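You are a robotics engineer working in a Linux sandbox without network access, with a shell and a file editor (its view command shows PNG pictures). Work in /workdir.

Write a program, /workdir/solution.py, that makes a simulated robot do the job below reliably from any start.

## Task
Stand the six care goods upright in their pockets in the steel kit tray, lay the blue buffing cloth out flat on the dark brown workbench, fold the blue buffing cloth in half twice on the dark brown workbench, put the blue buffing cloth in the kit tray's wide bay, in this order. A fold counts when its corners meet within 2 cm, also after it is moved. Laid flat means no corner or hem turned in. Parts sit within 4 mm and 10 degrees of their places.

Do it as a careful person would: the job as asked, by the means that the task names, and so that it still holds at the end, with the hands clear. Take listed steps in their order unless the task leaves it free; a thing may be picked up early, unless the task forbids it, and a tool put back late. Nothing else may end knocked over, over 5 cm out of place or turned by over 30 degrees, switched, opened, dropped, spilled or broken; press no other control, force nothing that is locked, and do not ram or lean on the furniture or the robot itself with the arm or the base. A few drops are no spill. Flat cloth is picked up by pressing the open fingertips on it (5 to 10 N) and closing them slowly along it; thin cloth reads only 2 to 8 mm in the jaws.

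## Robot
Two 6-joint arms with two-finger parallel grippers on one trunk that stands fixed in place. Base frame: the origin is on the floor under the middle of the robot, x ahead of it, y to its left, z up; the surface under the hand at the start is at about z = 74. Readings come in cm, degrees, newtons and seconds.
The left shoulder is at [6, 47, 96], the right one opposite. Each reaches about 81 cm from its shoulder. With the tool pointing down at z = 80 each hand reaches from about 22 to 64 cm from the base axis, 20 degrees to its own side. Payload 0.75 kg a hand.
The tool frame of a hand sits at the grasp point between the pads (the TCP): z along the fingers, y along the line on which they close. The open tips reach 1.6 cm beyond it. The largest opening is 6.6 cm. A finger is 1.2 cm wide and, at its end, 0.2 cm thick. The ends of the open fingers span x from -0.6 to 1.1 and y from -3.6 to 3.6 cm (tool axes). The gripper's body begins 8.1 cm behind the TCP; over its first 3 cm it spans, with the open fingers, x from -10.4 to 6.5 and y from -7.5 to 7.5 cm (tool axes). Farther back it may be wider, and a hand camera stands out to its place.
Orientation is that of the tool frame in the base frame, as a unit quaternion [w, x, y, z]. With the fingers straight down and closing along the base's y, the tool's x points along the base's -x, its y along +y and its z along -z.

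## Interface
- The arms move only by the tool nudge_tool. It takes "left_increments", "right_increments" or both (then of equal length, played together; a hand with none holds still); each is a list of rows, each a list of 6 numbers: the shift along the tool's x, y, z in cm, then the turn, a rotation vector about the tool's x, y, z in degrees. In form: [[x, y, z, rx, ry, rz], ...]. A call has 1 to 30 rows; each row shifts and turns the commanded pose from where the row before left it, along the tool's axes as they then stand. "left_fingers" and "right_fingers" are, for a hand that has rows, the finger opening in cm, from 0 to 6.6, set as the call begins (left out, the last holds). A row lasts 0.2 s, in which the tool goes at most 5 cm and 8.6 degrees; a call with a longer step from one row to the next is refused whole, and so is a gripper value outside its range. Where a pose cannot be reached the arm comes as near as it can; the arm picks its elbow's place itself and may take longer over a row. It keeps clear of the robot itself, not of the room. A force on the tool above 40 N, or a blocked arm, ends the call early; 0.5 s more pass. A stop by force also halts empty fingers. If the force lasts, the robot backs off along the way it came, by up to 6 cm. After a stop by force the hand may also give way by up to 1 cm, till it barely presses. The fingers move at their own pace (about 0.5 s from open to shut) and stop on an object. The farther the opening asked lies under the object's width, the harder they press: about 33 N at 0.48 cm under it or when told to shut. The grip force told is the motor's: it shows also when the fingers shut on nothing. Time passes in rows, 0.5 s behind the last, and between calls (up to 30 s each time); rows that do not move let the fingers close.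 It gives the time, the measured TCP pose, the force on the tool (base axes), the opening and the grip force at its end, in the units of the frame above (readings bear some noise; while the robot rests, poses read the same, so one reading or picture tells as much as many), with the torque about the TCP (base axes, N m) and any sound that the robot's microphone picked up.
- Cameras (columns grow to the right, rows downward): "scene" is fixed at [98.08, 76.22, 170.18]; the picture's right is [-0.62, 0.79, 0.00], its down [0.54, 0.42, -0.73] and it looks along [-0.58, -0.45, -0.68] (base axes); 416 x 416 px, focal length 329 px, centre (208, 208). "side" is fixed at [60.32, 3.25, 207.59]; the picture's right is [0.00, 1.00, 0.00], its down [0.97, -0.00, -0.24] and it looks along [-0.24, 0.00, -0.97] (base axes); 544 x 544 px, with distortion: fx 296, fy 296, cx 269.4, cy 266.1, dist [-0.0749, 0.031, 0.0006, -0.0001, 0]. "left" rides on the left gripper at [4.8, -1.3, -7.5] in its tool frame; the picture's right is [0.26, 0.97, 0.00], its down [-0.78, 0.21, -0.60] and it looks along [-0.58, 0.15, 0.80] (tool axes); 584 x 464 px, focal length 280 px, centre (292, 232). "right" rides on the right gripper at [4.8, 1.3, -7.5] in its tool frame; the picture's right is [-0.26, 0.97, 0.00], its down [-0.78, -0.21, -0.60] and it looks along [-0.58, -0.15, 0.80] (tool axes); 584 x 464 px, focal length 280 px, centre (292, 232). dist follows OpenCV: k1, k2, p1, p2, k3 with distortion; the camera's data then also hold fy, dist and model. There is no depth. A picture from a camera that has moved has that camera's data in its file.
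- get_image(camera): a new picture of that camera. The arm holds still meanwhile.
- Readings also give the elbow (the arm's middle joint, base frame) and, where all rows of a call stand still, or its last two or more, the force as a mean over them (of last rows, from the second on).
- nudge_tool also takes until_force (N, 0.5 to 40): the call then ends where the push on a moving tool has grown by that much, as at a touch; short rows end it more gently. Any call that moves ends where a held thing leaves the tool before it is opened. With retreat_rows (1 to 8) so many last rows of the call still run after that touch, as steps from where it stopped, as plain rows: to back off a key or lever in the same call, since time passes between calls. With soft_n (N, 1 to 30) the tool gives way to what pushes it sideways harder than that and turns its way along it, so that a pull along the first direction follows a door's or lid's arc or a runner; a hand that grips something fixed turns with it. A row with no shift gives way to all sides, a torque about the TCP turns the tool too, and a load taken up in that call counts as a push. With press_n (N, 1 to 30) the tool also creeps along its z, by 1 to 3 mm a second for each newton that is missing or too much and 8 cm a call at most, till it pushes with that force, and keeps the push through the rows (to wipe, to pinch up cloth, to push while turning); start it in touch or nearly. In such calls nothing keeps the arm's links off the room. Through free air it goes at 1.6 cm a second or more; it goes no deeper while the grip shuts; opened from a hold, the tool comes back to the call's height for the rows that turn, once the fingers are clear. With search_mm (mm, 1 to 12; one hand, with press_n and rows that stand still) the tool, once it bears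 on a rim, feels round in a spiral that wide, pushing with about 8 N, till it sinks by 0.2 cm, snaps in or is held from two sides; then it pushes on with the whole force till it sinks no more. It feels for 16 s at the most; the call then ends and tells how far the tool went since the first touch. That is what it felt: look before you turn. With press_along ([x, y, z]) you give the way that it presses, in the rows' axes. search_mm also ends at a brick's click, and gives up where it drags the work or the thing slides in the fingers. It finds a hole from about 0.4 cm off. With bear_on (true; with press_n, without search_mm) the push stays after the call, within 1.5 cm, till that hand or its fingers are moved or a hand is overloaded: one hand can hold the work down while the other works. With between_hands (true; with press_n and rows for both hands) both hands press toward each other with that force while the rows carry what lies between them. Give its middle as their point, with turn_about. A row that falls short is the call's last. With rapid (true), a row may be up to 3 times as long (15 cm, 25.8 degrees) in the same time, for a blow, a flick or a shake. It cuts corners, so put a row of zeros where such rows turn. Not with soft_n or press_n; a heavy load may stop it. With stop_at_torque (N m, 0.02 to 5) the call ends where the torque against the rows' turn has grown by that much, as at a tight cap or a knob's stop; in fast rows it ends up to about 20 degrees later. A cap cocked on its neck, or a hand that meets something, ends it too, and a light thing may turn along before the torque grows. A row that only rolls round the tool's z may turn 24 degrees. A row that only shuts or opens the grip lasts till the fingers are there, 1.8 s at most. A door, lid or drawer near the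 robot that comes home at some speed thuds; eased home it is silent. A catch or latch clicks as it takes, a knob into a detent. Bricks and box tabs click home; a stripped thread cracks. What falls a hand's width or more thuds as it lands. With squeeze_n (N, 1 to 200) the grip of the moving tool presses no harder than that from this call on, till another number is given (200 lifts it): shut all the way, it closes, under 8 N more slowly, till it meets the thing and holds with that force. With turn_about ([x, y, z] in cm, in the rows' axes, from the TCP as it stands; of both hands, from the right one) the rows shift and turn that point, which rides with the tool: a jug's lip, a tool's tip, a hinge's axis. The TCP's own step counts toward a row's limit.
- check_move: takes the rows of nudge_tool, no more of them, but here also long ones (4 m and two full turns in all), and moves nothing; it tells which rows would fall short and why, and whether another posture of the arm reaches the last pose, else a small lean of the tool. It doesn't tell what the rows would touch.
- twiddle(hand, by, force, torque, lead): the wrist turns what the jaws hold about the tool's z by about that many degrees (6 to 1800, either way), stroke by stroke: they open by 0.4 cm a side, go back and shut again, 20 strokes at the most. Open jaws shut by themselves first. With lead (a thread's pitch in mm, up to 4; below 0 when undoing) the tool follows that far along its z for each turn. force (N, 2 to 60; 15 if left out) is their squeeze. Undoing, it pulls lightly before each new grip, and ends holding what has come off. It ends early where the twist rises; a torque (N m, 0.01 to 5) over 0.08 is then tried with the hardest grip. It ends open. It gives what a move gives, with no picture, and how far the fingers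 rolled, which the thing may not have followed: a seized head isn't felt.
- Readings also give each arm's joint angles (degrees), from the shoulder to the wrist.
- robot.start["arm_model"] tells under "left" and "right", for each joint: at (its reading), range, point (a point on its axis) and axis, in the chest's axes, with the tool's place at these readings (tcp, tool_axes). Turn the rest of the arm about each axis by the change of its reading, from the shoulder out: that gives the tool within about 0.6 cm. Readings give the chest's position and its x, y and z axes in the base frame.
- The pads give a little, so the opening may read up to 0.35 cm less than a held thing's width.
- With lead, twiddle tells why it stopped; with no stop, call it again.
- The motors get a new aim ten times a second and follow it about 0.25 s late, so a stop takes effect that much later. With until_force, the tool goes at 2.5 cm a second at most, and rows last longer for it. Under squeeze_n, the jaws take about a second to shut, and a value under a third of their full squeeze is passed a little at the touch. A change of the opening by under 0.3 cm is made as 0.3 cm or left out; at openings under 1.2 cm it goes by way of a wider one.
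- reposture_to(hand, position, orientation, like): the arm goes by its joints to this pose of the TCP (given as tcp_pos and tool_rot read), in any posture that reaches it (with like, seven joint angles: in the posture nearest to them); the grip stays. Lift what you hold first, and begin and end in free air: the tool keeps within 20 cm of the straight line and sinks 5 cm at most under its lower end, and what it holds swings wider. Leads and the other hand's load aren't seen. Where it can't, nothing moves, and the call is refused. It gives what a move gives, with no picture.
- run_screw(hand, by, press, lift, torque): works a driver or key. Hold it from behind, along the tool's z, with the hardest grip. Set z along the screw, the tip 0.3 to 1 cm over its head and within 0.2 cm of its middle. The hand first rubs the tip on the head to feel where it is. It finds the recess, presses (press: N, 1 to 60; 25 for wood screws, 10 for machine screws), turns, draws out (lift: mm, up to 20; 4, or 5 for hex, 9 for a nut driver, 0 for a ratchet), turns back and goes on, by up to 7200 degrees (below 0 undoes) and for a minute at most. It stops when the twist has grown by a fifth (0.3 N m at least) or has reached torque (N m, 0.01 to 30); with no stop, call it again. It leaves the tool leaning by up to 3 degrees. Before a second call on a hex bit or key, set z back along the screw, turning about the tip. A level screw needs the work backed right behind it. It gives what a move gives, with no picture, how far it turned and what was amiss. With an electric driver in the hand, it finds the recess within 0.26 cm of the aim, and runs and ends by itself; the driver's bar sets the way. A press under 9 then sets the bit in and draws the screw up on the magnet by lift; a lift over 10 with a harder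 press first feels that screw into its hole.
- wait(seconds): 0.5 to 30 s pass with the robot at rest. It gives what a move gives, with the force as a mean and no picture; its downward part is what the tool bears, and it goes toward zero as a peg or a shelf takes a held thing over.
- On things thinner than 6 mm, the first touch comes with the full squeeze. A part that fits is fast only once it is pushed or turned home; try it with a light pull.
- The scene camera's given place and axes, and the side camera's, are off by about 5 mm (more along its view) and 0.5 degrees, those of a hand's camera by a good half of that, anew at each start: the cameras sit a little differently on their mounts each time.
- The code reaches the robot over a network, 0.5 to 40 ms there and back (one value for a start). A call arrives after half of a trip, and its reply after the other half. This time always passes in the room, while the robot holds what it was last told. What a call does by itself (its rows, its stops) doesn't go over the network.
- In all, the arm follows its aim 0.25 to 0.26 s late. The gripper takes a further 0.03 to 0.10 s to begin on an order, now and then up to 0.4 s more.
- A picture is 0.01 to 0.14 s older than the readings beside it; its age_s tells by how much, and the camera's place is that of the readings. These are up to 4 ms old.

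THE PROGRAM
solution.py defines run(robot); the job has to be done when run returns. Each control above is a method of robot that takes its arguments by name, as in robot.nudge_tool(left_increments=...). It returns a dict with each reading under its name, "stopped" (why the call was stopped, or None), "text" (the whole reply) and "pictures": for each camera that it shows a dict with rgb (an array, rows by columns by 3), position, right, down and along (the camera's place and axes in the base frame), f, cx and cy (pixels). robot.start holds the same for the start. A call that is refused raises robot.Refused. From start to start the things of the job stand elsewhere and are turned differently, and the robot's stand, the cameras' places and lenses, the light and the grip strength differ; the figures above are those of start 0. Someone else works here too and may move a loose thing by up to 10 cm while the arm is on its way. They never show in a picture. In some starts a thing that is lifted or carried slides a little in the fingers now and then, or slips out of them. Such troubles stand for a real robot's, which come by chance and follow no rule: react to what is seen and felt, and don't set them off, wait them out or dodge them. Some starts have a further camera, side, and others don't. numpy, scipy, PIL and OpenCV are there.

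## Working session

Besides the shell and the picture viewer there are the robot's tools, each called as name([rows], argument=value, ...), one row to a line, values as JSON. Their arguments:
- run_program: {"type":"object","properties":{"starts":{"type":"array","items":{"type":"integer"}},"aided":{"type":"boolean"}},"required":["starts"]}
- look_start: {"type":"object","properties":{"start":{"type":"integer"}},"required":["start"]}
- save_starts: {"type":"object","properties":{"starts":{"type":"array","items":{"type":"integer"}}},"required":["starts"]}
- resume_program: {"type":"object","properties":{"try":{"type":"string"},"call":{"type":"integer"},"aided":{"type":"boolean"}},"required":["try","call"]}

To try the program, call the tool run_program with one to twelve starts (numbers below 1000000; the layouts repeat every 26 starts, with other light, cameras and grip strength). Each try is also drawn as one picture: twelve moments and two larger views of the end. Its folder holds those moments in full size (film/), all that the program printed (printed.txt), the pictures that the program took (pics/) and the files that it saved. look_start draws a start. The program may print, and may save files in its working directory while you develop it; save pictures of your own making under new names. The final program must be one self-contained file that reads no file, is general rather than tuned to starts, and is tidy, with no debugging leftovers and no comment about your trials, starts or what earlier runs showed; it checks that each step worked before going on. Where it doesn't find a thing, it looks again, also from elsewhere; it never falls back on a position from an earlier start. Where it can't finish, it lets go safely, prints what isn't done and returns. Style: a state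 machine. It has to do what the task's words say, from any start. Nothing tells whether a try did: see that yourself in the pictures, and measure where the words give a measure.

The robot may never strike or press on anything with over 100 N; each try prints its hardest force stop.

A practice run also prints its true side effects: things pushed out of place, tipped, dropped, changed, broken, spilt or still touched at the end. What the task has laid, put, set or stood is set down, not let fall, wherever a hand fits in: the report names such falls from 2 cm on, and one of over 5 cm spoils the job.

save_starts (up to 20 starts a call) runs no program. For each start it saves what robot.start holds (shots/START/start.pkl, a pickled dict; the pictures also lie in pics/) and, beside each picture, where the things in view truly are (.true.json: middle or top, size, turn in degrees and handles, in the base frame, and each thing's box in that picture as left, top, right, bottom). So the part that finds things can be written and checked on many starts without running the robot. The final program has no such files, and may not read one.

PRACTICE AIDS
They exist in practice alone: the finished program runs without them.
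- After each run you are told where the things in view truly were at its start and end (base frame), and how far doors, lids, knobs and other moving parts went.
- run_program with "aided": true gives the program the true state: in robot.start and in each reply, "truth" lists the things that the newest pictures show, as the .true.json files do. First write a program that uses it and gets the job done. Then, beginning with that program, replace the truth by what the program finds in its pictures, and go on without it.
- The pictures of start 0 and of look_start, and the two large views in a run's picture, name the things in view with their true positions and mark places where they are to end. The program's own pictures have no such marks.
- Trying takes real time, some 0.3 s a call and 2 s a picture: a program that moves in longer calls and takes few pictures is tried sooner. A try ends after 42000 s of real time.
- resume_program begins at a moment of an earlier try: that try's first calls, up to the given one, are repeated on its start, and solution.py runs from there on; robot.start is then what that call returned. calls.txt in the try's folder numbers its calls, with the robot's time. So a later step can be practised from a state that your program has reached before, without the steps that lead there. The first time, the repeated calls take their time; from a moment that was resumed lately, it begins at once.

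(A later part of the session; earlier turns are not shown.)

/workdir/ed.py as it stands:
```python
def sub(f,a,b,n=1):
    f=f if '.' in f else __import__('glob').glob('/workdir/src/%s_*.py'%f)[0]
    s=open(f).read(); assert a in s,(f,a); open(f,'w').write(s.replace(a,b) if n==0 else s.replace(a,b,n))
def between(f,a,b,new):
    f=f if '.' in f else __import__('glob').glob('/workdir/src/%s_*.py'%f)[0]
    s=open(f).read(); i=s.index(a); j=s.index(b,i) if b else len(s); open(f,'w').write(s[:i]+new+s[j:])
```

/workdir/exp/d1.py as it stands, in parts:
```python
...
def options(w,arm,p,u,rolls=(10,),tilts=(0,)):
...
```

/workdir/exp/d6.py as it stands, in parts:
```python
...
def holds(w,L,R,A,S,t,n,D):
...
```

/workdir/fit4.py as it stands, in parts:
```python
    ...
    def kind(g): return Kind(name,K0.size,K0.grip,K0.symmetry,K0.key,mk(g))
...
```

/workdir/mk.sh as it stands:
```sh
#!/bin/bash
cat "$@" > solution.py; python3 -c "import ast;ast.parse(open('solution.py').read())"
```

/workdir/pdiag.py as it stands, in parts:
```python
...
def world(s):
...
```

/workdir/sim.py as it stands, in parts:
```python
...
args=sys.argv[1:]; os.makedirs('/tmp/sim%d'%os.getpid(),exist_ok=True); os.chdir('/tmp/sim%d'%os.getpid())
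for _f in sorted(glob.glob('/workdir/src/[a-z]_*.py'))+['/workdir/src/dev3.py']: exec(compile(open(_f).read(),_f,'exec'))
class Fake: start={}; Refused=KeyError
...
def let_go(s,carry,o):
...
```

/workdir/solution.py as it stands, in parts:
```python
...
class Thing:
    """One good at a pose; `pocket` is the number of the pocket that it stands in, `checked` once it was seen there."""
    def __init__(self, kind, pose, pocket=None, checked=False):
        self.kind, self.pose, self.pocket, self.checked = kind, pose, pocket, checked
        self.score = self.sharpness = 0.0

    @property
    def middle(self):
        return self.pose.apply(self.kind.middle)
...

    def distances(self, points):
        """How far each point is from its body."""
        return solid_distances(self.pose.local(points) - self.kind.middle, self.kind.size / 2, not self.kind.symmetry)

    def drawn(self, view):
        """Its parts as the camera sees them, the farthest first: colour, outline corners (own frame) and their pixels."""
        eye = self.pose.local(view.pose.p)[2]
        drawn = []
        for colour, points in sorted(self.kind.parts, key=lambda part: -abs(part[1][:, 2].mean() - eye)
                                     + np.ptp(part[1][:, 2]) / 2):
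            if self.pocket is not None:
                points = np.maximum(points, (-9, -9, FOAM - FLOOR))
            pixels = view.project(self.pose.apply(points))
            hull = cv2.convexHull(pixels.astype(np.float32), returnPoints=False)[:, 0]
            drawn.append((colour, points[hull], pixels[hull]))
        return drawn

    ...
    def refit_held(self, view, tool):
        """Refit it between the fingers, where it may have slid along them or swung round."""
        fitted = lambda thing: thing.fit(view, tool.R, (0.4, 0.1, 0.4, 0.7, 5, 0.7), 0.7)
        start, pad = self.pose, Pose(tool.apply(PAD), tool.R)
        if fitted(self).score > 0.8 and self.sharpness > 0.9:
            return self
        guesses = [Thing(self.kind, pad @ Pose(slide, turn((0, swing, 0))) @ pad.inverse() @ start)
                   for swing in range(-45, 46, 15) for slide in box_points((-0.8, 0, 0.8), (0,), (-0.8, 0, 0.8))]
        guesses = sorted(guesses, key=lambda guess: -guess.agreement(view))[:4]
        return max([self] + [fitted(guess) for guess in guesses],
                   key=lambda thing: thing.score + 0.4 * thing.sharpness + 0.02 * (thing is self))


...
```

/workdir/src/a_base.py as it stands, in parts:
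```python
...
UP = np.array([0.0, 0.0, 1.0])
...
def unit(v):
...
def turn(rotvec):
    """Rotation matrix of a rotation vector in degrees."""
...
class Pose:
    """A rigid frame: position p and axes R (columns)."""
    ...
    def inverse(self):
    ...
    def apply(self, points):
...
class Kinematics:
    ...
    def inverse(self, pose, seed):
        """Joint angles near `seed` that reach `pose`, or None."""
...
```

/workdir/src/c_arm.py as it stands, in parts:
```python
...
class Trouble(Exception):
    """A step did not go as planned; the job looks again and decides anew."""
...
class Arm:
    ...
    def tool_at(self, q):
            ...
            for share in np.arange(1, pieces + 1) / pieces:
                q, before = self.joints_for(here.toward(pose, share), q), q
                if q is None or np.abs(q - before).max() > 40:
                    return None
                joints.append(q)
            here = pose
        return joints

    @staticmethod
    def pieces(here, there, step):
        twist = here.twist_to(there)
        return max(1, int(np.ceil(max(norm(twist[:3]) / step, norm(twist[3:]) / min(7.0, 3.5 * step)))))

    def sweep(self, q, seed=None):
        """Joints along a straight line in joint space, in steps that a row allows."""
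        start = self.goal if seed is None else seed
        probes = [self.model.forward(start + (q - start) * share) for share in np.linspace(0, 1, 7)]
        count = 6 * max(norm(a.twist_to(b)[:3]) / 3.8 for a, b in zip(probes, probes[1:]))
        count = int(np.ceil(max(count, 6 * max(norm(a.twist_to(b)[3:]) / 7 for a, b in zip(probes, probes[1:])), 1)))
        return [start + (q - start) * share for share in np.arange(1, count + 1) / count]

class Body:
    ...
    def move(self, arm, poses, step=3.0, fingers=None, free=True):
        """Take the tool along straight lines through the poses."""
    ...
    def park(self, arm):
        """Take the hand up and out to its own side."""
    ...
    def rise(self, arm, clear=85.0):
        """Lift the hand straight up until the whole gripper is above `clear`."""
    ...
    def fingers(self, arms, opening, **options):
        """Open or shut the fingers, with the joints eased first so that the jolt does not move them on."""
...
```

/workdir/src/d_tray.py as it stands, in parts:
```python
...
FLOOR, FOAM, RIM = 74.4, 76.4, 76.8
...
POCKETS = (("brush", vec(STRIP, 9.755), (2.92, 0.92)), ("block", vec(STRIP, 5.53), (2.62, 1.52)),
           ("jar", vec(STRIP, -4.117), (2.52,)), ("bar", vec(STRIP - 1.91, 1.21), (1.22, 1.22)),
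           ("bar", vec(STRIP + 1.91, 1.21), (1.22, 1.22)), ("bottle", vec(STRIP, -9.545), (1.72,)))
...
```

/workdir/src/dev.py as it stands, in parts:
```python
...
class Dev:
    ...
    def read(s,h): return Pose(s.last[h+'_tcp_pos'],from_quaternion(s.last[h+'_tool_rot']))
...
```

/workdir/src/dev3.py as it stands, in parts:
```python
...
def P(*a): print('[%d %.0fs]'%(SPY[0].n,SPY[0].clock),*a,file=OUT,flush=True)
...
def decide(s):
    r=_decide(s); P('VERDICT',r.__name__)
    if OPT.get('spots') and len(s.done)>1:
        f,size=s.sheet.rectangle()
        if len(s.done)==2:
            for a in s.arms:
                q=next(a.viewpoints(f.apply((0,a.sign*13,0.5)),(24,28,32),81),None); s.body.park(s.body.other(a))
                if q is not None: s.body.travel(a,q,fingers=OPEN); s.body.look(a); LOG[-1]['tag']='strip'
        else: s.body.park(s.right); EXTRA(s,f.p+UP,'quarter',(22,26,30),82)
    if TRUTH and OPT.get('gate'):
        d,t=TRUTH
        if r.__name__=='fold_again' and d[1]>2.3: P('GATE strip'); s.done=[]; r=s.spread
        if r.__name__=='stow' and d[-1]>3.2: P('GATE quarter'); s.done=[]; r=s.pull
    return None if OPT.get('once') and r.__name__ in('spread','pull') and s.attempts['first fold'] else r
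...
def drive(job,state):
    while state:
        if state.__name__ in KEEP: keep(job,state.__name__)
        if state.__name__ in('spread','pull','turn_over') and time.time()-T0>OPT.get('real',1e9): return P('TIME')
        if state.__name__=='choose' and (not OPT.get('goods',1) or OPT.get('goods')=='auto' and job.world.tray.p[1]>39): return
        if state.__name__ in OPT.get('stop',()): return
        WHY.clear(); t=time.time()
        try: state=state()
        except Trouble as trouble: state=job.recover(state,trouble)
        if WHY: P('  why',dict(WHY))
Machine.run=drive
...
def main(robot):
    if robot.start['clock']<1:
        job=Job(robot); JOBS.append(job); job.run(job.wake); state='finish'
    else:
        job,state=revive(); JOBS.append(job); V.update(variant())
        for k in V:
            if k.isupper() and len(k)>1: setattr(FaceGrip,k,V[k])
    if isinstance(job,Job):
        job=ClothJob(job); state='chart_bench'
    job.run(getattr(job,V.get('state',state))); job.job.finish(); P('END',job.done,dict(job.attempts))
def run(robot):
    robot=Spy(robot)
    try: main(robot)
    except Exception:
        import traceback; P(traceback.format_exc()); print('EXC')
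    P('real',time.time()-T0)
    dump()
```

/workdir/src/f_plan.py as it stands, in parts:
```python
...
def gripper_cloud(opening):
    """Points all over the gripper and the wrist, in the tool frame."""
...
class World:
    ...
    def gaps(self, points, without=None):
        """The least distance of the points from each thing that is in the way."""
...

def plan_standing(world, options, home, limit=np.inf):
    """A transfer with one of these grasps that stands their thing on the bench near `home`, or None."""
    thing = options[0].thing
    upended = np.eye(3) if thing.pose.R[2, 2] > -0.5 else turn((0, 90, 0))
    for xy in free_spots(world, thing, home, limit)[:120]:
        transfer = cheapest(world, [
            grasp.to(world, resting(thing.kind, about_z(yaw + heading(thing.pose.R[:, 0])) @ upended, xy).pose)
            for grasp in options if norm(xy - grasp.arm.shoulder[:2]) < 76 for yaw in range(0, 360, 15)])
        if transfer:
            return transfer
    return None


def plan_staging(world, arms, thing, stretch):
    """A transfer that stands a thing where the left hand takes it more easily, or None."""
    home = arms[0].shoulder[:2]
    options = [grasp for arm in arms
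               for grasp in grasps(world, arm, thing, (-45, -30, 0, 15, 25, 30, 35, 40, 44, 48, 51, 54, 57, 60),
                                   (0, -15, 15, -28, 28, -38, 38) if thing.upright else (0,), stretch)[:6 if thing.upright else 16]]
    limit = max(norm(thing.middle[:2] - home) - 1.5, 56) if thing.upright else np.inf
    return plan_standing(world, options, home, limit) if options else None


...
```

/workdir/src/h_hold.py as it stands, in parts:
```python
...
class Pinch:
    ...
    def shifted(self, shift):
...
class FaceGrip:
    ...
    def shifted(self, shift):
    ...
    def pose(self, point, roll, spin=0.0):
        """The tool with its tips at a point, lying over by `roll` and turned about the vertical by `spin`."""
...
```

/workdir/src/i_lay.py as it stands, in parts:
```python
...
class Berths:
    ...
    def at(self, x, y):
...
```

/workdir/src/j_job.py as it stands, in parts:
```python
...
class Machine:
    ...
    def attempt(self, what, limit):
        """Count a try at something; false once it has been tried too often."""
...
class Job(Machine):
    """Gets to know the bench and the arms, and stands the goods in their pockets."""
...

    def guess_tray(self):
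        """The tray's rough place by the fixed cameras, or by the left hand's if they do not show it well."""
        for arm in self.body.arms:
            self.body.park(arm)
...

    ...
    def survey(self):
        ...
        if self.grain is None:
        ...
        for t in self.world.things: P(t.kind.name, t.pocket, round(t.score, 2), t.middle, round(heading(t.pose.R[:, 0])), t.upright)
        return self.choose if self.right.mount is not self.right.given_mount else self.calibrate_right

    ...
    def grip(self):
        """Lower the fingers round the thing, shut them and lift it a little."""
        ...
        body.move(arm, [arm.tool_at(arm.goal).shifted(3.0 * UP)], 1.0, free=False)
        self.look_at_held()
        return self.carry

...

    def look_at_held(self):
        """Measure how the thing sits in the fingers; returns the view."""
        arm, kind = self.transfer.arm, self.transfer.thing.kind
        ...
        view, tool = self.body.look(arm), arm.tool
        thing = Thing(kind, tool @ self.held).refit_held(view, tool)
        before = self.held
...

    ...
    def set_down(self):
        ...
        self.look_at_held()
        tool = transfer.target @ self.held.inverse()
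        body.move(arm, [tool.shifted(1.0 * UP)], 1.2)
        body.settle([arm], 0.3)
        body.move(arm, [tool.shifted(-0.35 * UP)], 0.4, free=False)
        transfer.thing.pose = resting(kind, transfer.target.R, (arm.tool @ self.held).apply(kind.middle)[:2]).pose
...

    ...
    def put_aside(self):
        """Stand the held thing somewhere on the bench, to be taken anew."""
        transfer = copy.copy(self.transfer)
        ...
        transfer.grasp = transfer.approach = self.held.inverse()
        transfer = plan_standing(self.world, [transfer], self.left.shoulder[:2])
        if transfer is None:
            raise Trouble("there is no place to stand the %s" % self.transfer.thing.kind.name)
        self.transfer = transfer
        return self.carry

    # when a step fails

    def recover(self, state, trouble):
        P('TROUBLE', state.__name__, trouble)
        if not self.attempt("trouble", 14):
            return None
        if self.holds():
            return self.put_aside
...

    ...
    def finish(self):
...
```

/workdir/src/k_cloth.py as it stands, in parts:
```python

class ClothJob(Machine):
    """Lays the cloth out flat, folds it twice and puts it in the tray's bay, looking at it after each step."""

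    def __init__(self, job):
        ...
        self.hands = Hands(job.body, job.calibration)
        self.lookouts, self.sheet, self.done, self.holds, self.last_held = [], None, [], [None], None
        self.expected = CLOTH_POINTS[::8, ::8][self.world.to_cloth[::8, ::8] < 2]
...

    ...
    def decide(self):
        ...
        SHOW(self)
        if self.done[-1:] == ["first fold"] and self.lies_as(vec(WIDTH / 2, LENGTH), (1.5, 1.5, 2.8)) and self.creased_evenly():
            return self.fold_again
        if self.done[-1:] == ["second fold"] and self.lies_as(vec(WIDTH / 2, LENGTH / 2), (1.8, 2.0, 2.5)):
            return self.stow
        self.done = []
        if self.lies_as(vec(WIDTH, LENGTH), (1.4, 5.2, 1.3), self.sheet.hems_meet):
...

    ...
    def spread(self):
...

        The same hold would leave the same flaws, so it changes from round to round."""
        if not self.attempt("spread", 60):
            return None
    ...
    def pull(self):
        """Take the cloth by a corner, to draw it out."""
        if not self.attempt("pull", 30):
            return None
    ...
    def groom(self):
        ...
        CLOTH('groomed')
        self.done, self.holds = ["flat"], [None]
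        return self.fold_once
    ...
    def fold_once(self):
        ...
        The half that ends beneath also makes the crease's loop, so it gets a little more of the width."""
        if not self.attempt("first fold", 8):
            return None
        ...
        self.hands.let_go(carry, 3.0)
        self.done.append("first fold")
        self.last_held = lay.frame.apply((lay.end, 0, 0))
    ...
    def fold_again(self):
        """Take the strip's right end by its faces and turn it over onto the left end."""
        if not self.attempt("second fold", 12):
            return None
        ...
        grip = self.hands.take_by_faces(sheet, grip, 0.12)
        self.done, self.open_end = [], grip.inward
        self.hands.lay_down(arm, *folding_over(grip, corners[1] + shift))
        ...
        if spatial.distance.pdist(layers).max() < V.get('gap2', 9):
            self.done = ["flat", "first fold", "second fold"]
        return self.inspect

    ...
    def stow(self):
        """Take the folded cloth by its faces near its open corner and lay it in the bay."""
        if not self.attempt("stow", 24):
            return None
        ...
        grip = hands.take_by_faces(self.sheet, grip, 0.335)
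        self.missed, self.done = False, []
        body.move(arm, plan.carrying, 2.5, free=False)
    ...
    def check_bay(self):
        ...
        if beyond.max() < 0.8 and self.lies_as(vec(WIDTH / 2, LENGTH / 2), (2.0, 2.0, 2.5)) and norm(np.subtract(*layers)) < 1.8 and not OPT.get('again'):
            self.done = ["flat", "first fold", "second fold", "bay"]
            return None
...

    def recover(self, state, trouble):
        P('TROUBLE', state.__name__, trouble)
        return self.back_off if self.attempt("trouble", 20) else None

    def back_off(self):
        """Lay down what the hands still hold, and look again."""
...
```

```bash
cd /workdir && python3 - <<'E'
from ed import *
sub('e','points = np.maximum(points, (-9, -9, FOAM - FLOOR))','points = np.maximum(points, (-9, -9, self.sunk))')
sub('e','''        self.score = self.sharpness = 0.0

    @property
    def middle''','''        self.score, self.sharpness, self.sunk = 0.0, 0.0, FOAM - FLOOR

    @property
    def middle''')
sub('e','''        guesses = [Thing(self.kind, pad @ Pose(slide, turn((0, swing, 0))) @ pad.inverse() @ start)
''','''        guesses = [self.at(pad @ Pose(slide, turn((0, swing, 0))) @ pad.inverse() @ start)
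''')
sub('e','''    def distances(self, points):''','''    def at(self, pose):
        """A thing like it at another pose; in a pocket, the foam hides it up to the height that it has `sunk`."""
        thing = Thing(self.kind, pose, self.pocket)
        thing.sunk = FOAM - pose.p[2]
        return thing

    def distances(self, points):''')
sub('j','''    def look_at_held(self):
        """Measure how the thing sits in the fingers; returns the view."""''','''    def look_at_held(self, pocket=None):
        """Measure how the thing sits in the fingers, also with its foot in a pocket; returns the view."""''')
sub('j','Thing(kind, tool @ self.held).refit_held(view, tool)','Thing(kind, None, pocket).at(tool @ self.held).refit_held(view, tool)')
sub('j','''            self.look_at_held()
            P('  UPRIGHT''','''            self.look_at_held(transfer.pocket)
            P('  UPRIGHT''')
sub('j','''        tool = transfer.target @ self.held.inverse()
        body.move(arm, [tool.shifted(1.0 * UP)], 1.2)''','''        tool = transfer.target @ self.held.inverse()
        if self.world.gaps(tool.apply(gripper_cloud(transfer.width)), transfer.thing).min() < -0.5:
            raise Trouble("the %s has swung round in the fingers" % kind.name)
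        body.move(arm, [tool.shifted(1.0 * UP)], 1.2)''')
sub('f','''def plan_standing(world, options, home, limit=np.inf):
    """A transfer with one of these grasps that stands their thing on the bench near `home`, or None."""
    thing = options[0].thing
    upended = np.eye(3) if thing.pose.R[2, 2] > -0.5 else turn((0, 90, 0))
''','''def plan_standing(world, options, posture, home, limit=np.inf):
    """A transfer with one of these grasps that rests their thing in a posture on the bench near `home`, or None."""
    thing = options[0].thing
''')
sub('f','@ upended, xy)','@ posture, xy)')
sub('f','''    return plan_standing(world, options, home, limit) if options else None''','''    posture = np.eye(3) if thing.pose.R[2, 2] > -0.5 else turn((0, 90, 0))
    return plan_standing(world, options, posture, home, limit) if options else None''')
sub('j','"""Stand the held thing somewhere on the bench, to be taken anew."""','"""Stand the held thing somewhere on the bench, or else lay it there, to be taken anew."""')
sub('j','''        transfer = plan_standing(self.world, [transfer], self.left.shoulder[:2])
        if transfer is None:
            raise Trouble("there is no place to stand the %s" % self.transfer.thing.kind.name)
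        self.transfer = transfer
        return self.carry
''','''        R = transfer.thing.pose.R
        for posture in (np.eye(3), turn(np.degrees(np.arcsin(R[2, 2])) * unit(np.cross(UP, R[:, 2]))) @ R):
            plan = plan_standing(self.world, [transfer], posture, self.left.shoulder[:2])
            if plan:
                self.transfer = plan
                return self.carry
        return self.let_down

    def let_down(self):
        """Lower the held thing onto whatever is under it."""
        transfer, held, self.held = self.transfer, self.held, None
        tool = transfer.arm.tool_at(transfer.arm.goal)
        points = tool.apply(np.vstack([gripper_cloud(transfer.width), held.apply(transfer.thing.kind.points)]))
        depth = next(depth for depth in itertools.count(0, 0.3) if self.world.gaps(points - depth * UP, transfer.thing).min() < 0.3)
        self.body.move(transfer.arm, [tool.shifted(-depth * UP)], 1.0, free=False)
        return self.back_off
''')
between('j','    def recover(self, state, trouble):\n        P(','    def back_off','''    def recover(self, state):
        going_on = self.attempt("trouble", 30)
        if self.holds():
            return self.put_aside if going_on and state != self.put_aside else self.let_down
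        return self.back_off if going_on else None

''')
between('j','    def back_off(self)',None,'''    def let_go(self):
        """Open the hand that worked last, and lift both hands clear."""
        self.held = None
        for arm in self.body.arms:
            if arm.tool.p[2] < 90 and self.transfer and arm is self.transfer.arm:
                self.body.fingers([arm], max(arm.opening, self.transfer.loose))
            self.body.rise(arm)

    def back_off(self):
        self.let_go()
        return self.survey if self.world else self.find_tray

    def withdraw(self):
        self.let_go()
        for arm in self.body.arms:
            self.body.park(arm)

    def undone(self):
        filled = [thing.pocket for thing in self.world.things] if self.world else []
        return ["stand the %s in its pocket" % pocket[0] for number, pocket in enumerate(POCKETS) if number not in filled]
''')
sub('j','''            except Trouble as trouble:
                state = self.recover(state, trouble)''','''            except Exception as trouble:
                print("Trouble in step '%s': %s" % (state.__name__, trouble))
                state = self.recover(state)''')
sub('k','''    def recover(self, state, trouble):
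        P('TROUBLE', state.__name__, trouble)
        return self.back_off if self.attempt("trouble", 20) else None
''','''    # when a step fails

    def recover(self, state):
        if self.attempt("trouble", 60):
            return self.back_off
        return None if state == self.hands.put_back else self.hands.put_back
''')
between('k','\n\ndef run(robot)',None,'''
    def undone(self):
        return CLOTH_STEPS[self.done:]


def run(robot):
    goods = Job(robot)
    goods.run(goods.wake)
    cloth_undone = CLOTH_STEPS
    if goods.calibrated(goods.right):
        cloth = ClothJob(goods)
        cloth.run(cloth.chart_bench)
        cloth_undone = cloth.undone()
        goods.run(goods.survey)
    goods.run(goods.withdraw)
    undone = goods.undone() + cloth_undone
    print("Not done: %s." % "; ".join(undone) if undone else "The job is done.")
''')
sub('k','''class ClothJob(Machine):
    """Lays the cloth out flat, folds it twice and puts it in the tray's bay, looking at it after each step."""
''','''CLOTH_STEPS = ["lay the cloth out flat", "fold it in half", "fold it in half again", "put it in the wide bay"]


class ClothJob(Machine):
    """Goes through the cloth's steps, looking at it after each. `done` counts those that hold; a spoilt one sets it back."""
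''')
sub('k','= [], None, [], [None], None','= [], None, 0, [None], None')
sub('k','self.done[-1:] == ["first fold"]','self.done == 2')
sub('k','self.done[-1:] == ["second fold"]','self.done == 3')
sub('k','self.done = []','self.done = 0',0)
sub('k','= ["flat"], [None]','= 1, [None]')
sub('k','self.done.append("first fold")','self.done = 2')
sub('k','= [], grip.inward','= 0, grip.inward')
sub('k','= ["flat", "first fold", "second fold"]\n','= 3\n')
sub('k','= ["flat", "first fold", "second fold", "bay"]','= 4')
sub('k','self.done = False, []','self.done = False, 0')
sub('k','"first fold", 8','"first fold", 25'); sub('k','"second fold", 12','"second fold", 40'); sub('k','"stow", 24','"stow", 60'); sub('k','"spread", 60','"spread", 120',0); sub('k','"pull", 30','"pull", 50')
sub('j','return self.choose if self.right.mount is not self.right.given_mount else','return self.choose if self.calibrated(self.right) else')
sub('j','''    def guess_tray(self):''','''    @staticmethod
    def calibrated(arm):
        return arm.mount is not arm.given_mount

    def guess_tray(self):''')
s=open('src/dev3.py').read()
s=s.replace("s.done=[]","s.done=0").replace("len(s.done)","s.done")
s=s.replace("        except Trouble as trouble: state=job.recover(state,trouble)","""        except Exception as trouble:
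            import traceback; P('TROUBLE',state.__name__,trouble if isinstance(trouble,Trouble) else 'Error '+traceback.format_exc()); state=job.recover(state)""")
s=s.replace("job.job.finish(); P('END',job.done,dict(job.attempts))","g=job.job; g.run(g.survey); g.run(g.withdraw); P('END',job.done,g.undone(),dict(job.attempts))")
open('src/dev3.py','w').write(s)
E
python3 -u sim.py 8 2>&1 | tail -3 | cut -c1-200; cat /tmp/allsim.txt; grep -c . /tmp/s1.txt /tmp/s2.txt
```

```text
  why {'joints left': 1}
BAY beyond [-2.23 -2.44] gap 0.0
END 4 {'spread': 4, 'pull': 1, 'first fold': 1, 'second fold': 1, 'stow': 1} calls 266 sim 535 cpu 22
/tmp/s1.txt:32
/tmp/s2.txt:33
```

```bash
cd /workdir && echo "goods=1,gate=1,again=0,real=3600" > opts.txt && ./mk.sh src/[a-k]_*.py src/dev3.py
```

```text
(no output)
```

run_program(starts=[28,30,32,39], aided=true)

```text
start 28: the program ran to its end; ended at 2188 s after 1282 calls; force stops 0; side effects: none; picture: runs/180_start28/film.png
truly, at the start (base frame, cm): steel kit tray middle [40.0, 24.1, 75.4], turned -180.0 degrees; polish bottle middle [71.1, 12.5, 78.4], turned -151.0 degrees; wax jar middle [75.2, 35.9, 76.0], turned -40.0 degrees; buffing bar middle [67.0, 24.5, 77.1], turned 143.0 degrees; buffing bar middle [61.1, 27.5, 77.1], turned -17.0 degrees; scouring block middle [60.8, 7.5, 76.3], turned -93.0 degrees; hand brush middle [58.5, -5.5, 76.5], turned -159.0 degrees; blue buffing cloth middle [42.4, -8.3, 76.0], its own corners [[46.5, -11.4, 74.1], [56.0, -8.6, 74.1], [51.6, -9.6, 78.4], [27.9, -11.2, 74.2]], 23% lying open; dark brown workbench top [60.0, -30.5, 74.0], turned -90.0 degrees; kit tray's wide bay top [36.5, 24.1, 74.4], turned -180.0 degrees
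truly, at the end (base frame, cm): steel kit tray middle [40.1, 24.2, 75.4], turned -180.0 degrees; polish bottle middle [49.6, 33.7, 78.8], turned 128.0 degrees; wax jar middle [49.8, 28.2, 76.4], turned -14.0 degrees; buffing bar middle [51.5, 23.1, 77.5], turned -180.0 degrees; buffing bar middle [47.9, 22.9, 77.5], turned 0.0 degrees; scouring block middle [49.8, 18.6, 76.7], turned -180.0 degrees; hand brush middle [49.6, 14.6, 76.9], turned 180.0 degrees; blue buffing cloth middle [39.2, -27.0, 74.4], its own corners [[40.9, -5.9, 74.1], [40.5, -8.8, 74.3], [48.2, -45.8, 75.4], [49.4, -43.8, 75.0]], 51% lying open; dark brown workbench top [60.0, -30.5, 74.0], turned -90.0 degrees; kit tray's wide bay top [36.6, 24.2, 74.4], turned -180.0 degrees

start 30: the program ran to its end; ended at 2068 s after 1259 calls; force stops 0; side effects: none; picture: runs/180_start30/film.png
truly, at the start (base frame, cm): steel kit tray middle [36.5, 26.9, 75.4], turned 171.0 degrees; polish bottle middle [72.1, 38.9, 78.4], turned 49.0 degrees; wax jar middle [57.9, -3.3, 76.0], turned -121.0 degrees; buffing bar middle [63.3, 8.3, 77.1], turned 146.0 degrees; buffing bar middle [64.4, 23.3, 77.1], turned -13.0 degrees; scouring block middle [63.7, 30.5, 76.3], turned -6.0 degrees; hand brush middle [45.3, -1.0, 76.5], turned -90.0 degrees; blue buffing cloth middle [38.3, -13.0, 76.7], its own corners [[39.1, -19.2, 74.2], [46.4, -22.2, 75.9], [42.6, -19.2, 79.4], [29.1, -5.1, 74.1]], 18% lying open; dark brown workbench top [55.0, -35.5, 74.0], turned -90.0 degrees; kit tray's wide bay top [33.1, 27.4, 74.4], turned 171.0 degrees
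truly, at the end (base frame, cm): steel kit tray middle [36.4, 27.1, 75.4], turned 171.0 degrees; polish bottle middle [47.3, 35.1, 78.8], turned 48.0 degrees; wax jar middle [46.7, 29.7, 76.4], turned -117.0 degrees; buffing bar middle [47.5, 24.3, 77.5], turned 171.0 degrees; buffing bar middle [44.0, 24.7, 77.5], turned -99.0 degrees; scouring block middle [45.2, 20.2, 76.7], turned -9.0 degrees; hand brush middle [44.4, 16.1, 76.9], turned -8.0 degrees; blue buffing cloth middle [38.8, -9.6, 74.2], its own corners [[38.8, -29.7, 74.6], [58.6, -23.5, 74.1], [45.4, 13.2, 74.1], [26.8, 0.4, 74.2]], 85% lying open; dark brown workbench top [55.0, -35.5, 74.0], turned -90.0 degrees; kit tray's wide bay top [33.0, 27.6, 74.4], turned 171.0 degrees; polishing cloth middle [54.3, -73.2, 74.1], its own corners [[45.4, -66.0, 74.2], [47.1, -81.7, 74.1], [62.8, -80.2, 74.1], [61.1, -64.6, 74.1]], 100% lying open

start 32: the program ran to its end; ended at 2178 s after 1404 calls; force stops 0; side effects: none; picture: runs/180_start32/film.png
truly, at the start (base frame, cm): steel kit tray middle [32.5, 26.0, 75.4], turned -88.0 degrees; polish bottle middle [59.3, 33.5, 78.4], turned 20.0 degrees; wax jar middle [62.5, 14.6, 76.0], turned -26.0 degrees; buffing bar middle [53.2, 23.7, 77.1], turned 8.0 degrees; buffing bar middle [68.0, -13.7, 77.1], turned -146.0 degrees; scouring block middle [61.7, 4.6, 76.3], turned -14.0 degrees; hand brush middle [47.1, 4.9, 76.5], turned -51.0 degrees; blue buffing cloth middle [33.1, -14.3, 76.7], its own corners [[33.2, -21.0, 74.2], [43.2, -19.6, 74.1], [33.2, -22.4, 77.0], [26.3, -8.8, 74.1]], 16% lying open; dark brown workbench top [55.0, -35.5, 74.0], turned -90.0 degrees; kit tray's wide bay top [32.7, 22.5, 74.4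], turned -88.0 degrees; washer middle [65.8, -39.7, 76.0], turned -90.0 degrees
truly, at the end (base frame, cm): steel kit tray middle [32.3, 26.2, 75.4], turned -87.0 degrees; polish bottle middle [54.0, 25.9, 78.4], turned 70.0 degrees; wax jar middle [27.7, 35.5, 76.4], turned -96.0 degrees; buffing bar middle [33.1, 34.1, 77.5], turned 3.0 degrees; buffing bar middle [33.1, 37.8, 77.5], turned -178.0 degrees; scouring block middle [37.3, 36.2, 76.7], turned -88.0 degrees; hand brush middle [41.5, 36.4, 76.9], turned -87.0 degrees; blue buffing cloth middle [35.0, -24.0, 74.4], its own corners [[41.7, -4.7, 74.7], [38.6, -4.3, 74.9], [42.5, -43.1, 74.9], [40.6, -43.7, 75.4]], 49% lying open; dark brown workbench top [55.0, -35.5, 74.0], turned -90.0 degrees; kit tray's wide bay top [32.5, 22.7, 74.4], turned -87.0 degrees; polishing cloth middle [54.3, -73.2, 74.1], its own corners [[45.4, -66.0, 74.2], [47.1, -81.7, 74.1], [62.8, -80.2, 74.1], [61.1, -64.6, 74.1]], 100% lying open

start 39: the program ran to its end; ended at 2115 s after 1430 calls; force stops 0; side effects: none; picture: runs/180_start39/film.png
truly, at the start (base frame, cm): steel kit tray middle [32.7, 28.5, 75.4], turned -92.0 degrees; polish bottle middle [55.2, 26.2, 78.4], turned 133.0 degrees; wax jar middle [46.8, -0.6, 76.0], turned 168.0 degrees; buffing bar middle [55.8, 8.3, 77.1], turned -24.0 degrees; buffing bar middle [45.4, 11.0, 77.1], turned -61.0 degrees; scouring block middle [67.9, 17.0, 76.3], turned 58.0 degrees; hand brush middle [51.4, -8.8, 76.5], turned 107.0 degrees; blue buffing cloth middle [37.3, -17.2, 76.6], its own corners [[38.9, -22.8, 74.2], [47.4, -23.7, 74.1], [41.4, -23.3, 78.5], [26.1, -11.8, 74.1]], 19% lying open; dark brown workbench top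 [55.0, -35.5, 74.0], turned -90.0 degrees; kit tray's wide bay top [32.6, 25.0, 74.4], turned -92.0 degrees; washer middle [65.8, -39.7, 76.0], turned -90.0 degrees; washer middle [68.0, -41.3, 76.8], turned -90.0 degrees; wide washer middle [70.7, -38.0, 76.0], turned 131.0 degrees; wide washer middle [67.2, -44.5, 76.6], turned -88.0 degrees; washer middle [66.1, -47.3, 76.0], turned -90.0 degrees; washer middle [71.0, -41.2, 76.0], turned 164.0 degrees
truly, at the end (base frame, cm): steel kit tray middle [33.0, 28.5, 75.4], turned -92.0 degrees; polish bottle middle [56.3, 34.8, 78.4], turned 145.0 degrees; wax jar middle [29.1, 38.3, 76.4], turned 128.0 degrees; buffing bar middle [34.6, 39.9, 77.5], turned -92.0 degrees; buffing bar middle [34.5, 36.2, 77.5], turned -92.0 degrees; scouring block middle [38.7, 38.0, 76.7], turned 88.0 degrees; hand brush middle [43.0, 38.2, 77.8], turned 87.0 degrees; blue buffing cloth middle [41.7, -10.4, 74.4], its own corners [[21.8, 1.4, 74.3], [48.5, 11.9, 75.0], [58.0, -24.7, 74.2], [34.2, -31.2, 74.1]], 89% lying open; dark brown workbench top [55.0, -35.5, 74.0], turned -90.0 degrees; kit tray's wide bay top [32.8, 25.0, 74.4], turned -92.0 degrees
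```

```bash
cd /workdir && ls runs | tail -8 && wc -l src/*.py && cat /tmp/allsim.txt | tail -30 | cut -c1-200
```

```text
179_start38
179_start44
179_start46
179_start49
180_start28
180_start30
180_start32
180_start39
   183 src/a_base.py
   192 src/b_cam.py
   373 src/c_arm.py
   297 src/d_tray.py
    36 src/dev.py
    86 src/dev2.py
   143 src/dev3.py
   230 src/e_goods.py
   351 src/f_plan.py
   205 src/g_sheet.py
   441 src/h_hold.py
   350 src/i_lay.py
   406 src/j_job.py
   392 src/k_cloth.py
  3685 total

 0 tray [37.7 28.3] -89  END [ALL] {spread: 4, pull: 1, first fold: 1, second fold: 1, stow: 1} calls 230 sim 453 cpu 16 
 1 tray [37.1 32. ] -91  END [ALL] {spread: 4, pull: 1, first fold: 1, second fold: 1, stow: 1} calls 260 sim 484 cpu 19 
 2 tray [40. 24.1] -180  END [ALL] {spread: 4, pull: 1, first fold: 1, second fold: 1, stow: 1} calls 229 sim 430 cpu 26 
 3 tray [41.6 50.3] 177  END [ALL] {spread: 4, pull: 1, first fold: 1, second fold: 1, stow: 1} calls 243 sim 465 cpu 18 
 4 tray [36.5 26.9] 171  END [ALL] {spread: 4, pull: 1, first fold: 1, second fold: 1, stow: 1} calls 231 sim 430 cpu 16 
 5 tray [43.8 53. ] -93  END [ALL] {spread: 4, pull: 1, first fold: 1, second fold: 1, stow: 1} calls 262 sim 508 cpu 23 
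 6 tray [32.5 26. ] -88  END [ALL] {spread: 4, pull: 1, first fold: 1, second fold: 1, stow: 1} calls 231 sim 441 cpu 26 
 7 tray [35. 27.9] -92  END [ALL] {spread: 4, pull: 1, first fold: 1, second fold: 1, stow: 1} calls 231 sim 455 cpu 24 
 8 tray [37.6 47.5] -89  END [ALL] {spread: 4, pull: 1, first fold: 1, second fold: 1, stow: 1} calls 266 sim 535 cpu 20 
 9 tray [37.7 30.6] -90  END [ALL] {spread: 4, pull: 1, first fold: 1, second fold: 1, stow: 1} calls 234 sim 451 cpu 18 
 10 tray [33.7 24.3] -86  END [ALL] {spread: 4, pull: 1, first fold: 1, second fold: 1, stow: 1} calls 229 sim 422 cpu 18 
 11 tray [35.2 26.6] 89  END [ALL] {spread: 4, pull: 1, first fold: 1, second fold: 1, stow: 1} calls 231 sim 441 cpu 19 
 12 tray [42.7 53.8] 178  END [ALL] {spread: 4, pull: 1, first fold: 1, second fold: 1, stow: 1} calls 271 sim 523 cpu 22 
 13 tray [32.7 28.5] -92  END [ALL] {spread: 4, pull: 1, first fold: 1, second fold: 1, stow: 1} calls 264 sim 518 cpu 20 
 14 tray [35.7 24.8] 74  END [ALL] {spread: 4, pull: 1, first fold: 1, second fold: 1, stow: 1} calls 231 sim 450 cpu 25 
 15 tray [37.5 45.7] -100  END [ALL] {spread: 4, pull: 1, first fold: 1, second fold: 1, stow: 1} calls 265 sim 534 cpu 24 
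 16 tray [34.8 27.7] -94  END [ALL] {spread: 4, pull: 1, first fold: 1, second fold: 1, stow: 1} calls 227 sim 439 cpu 18 
 17 tray [36.3 13.6] 91  END [] {spread: 6, pull: 3} calls 134 sim 251 cpu 29 
 18 tray [40.3 40.8] -86  END [ALL] {spread: 4, pull: 1, first fold: 1, second fold: 1, stow: 1} calls 266 sim 515 cpu 25 
 19 tray [40.2 51.8] -93  END [ALL] {spread: 4, pull: 1, first fold: 1, second fold: 1, stow: 1} calls 243 sim 466 cpu 20 
 20 tray [38. 33.4] -90  END [ALL] {spread: 4, pull: 1, first fold: 1, second fold: 1, stow: 1} calls 245 sim 480 cpu 18 
 21 tray [37.5 46.2] -92  END [ALL] {spread: 4, pull: 1, first fold: 1, second fold: 1, stow: 1} calls 268 sim 539 cpu 21 
 22 tray [32.8 28.1] -94  END [ALL] {spread: 4, pull: 1, first fold: 1, second fold: 1, stow: 1} calls 260 sim 514 cpu 21 
 23 tray [39.5 43.4] -89  END [ALL] {spread: 4, pull: 1, first fold: 1, second fold: 1, stow: 1} calls 262 sim 510 cpu 22 
 24 tray [32.7 21.2] 94  END [ALL] {spread: 5, pull: 1, first fold: 2, second fold: 1, stow: 2} calls 284 sim 544 cpu 32 
 25 tray [34.7 22.7] 7  END [ALL] {spread: 4, pull: 1, first fold: 1, second fold: 1, stow: 1} calls 237 sim 460 cpu 17 
```

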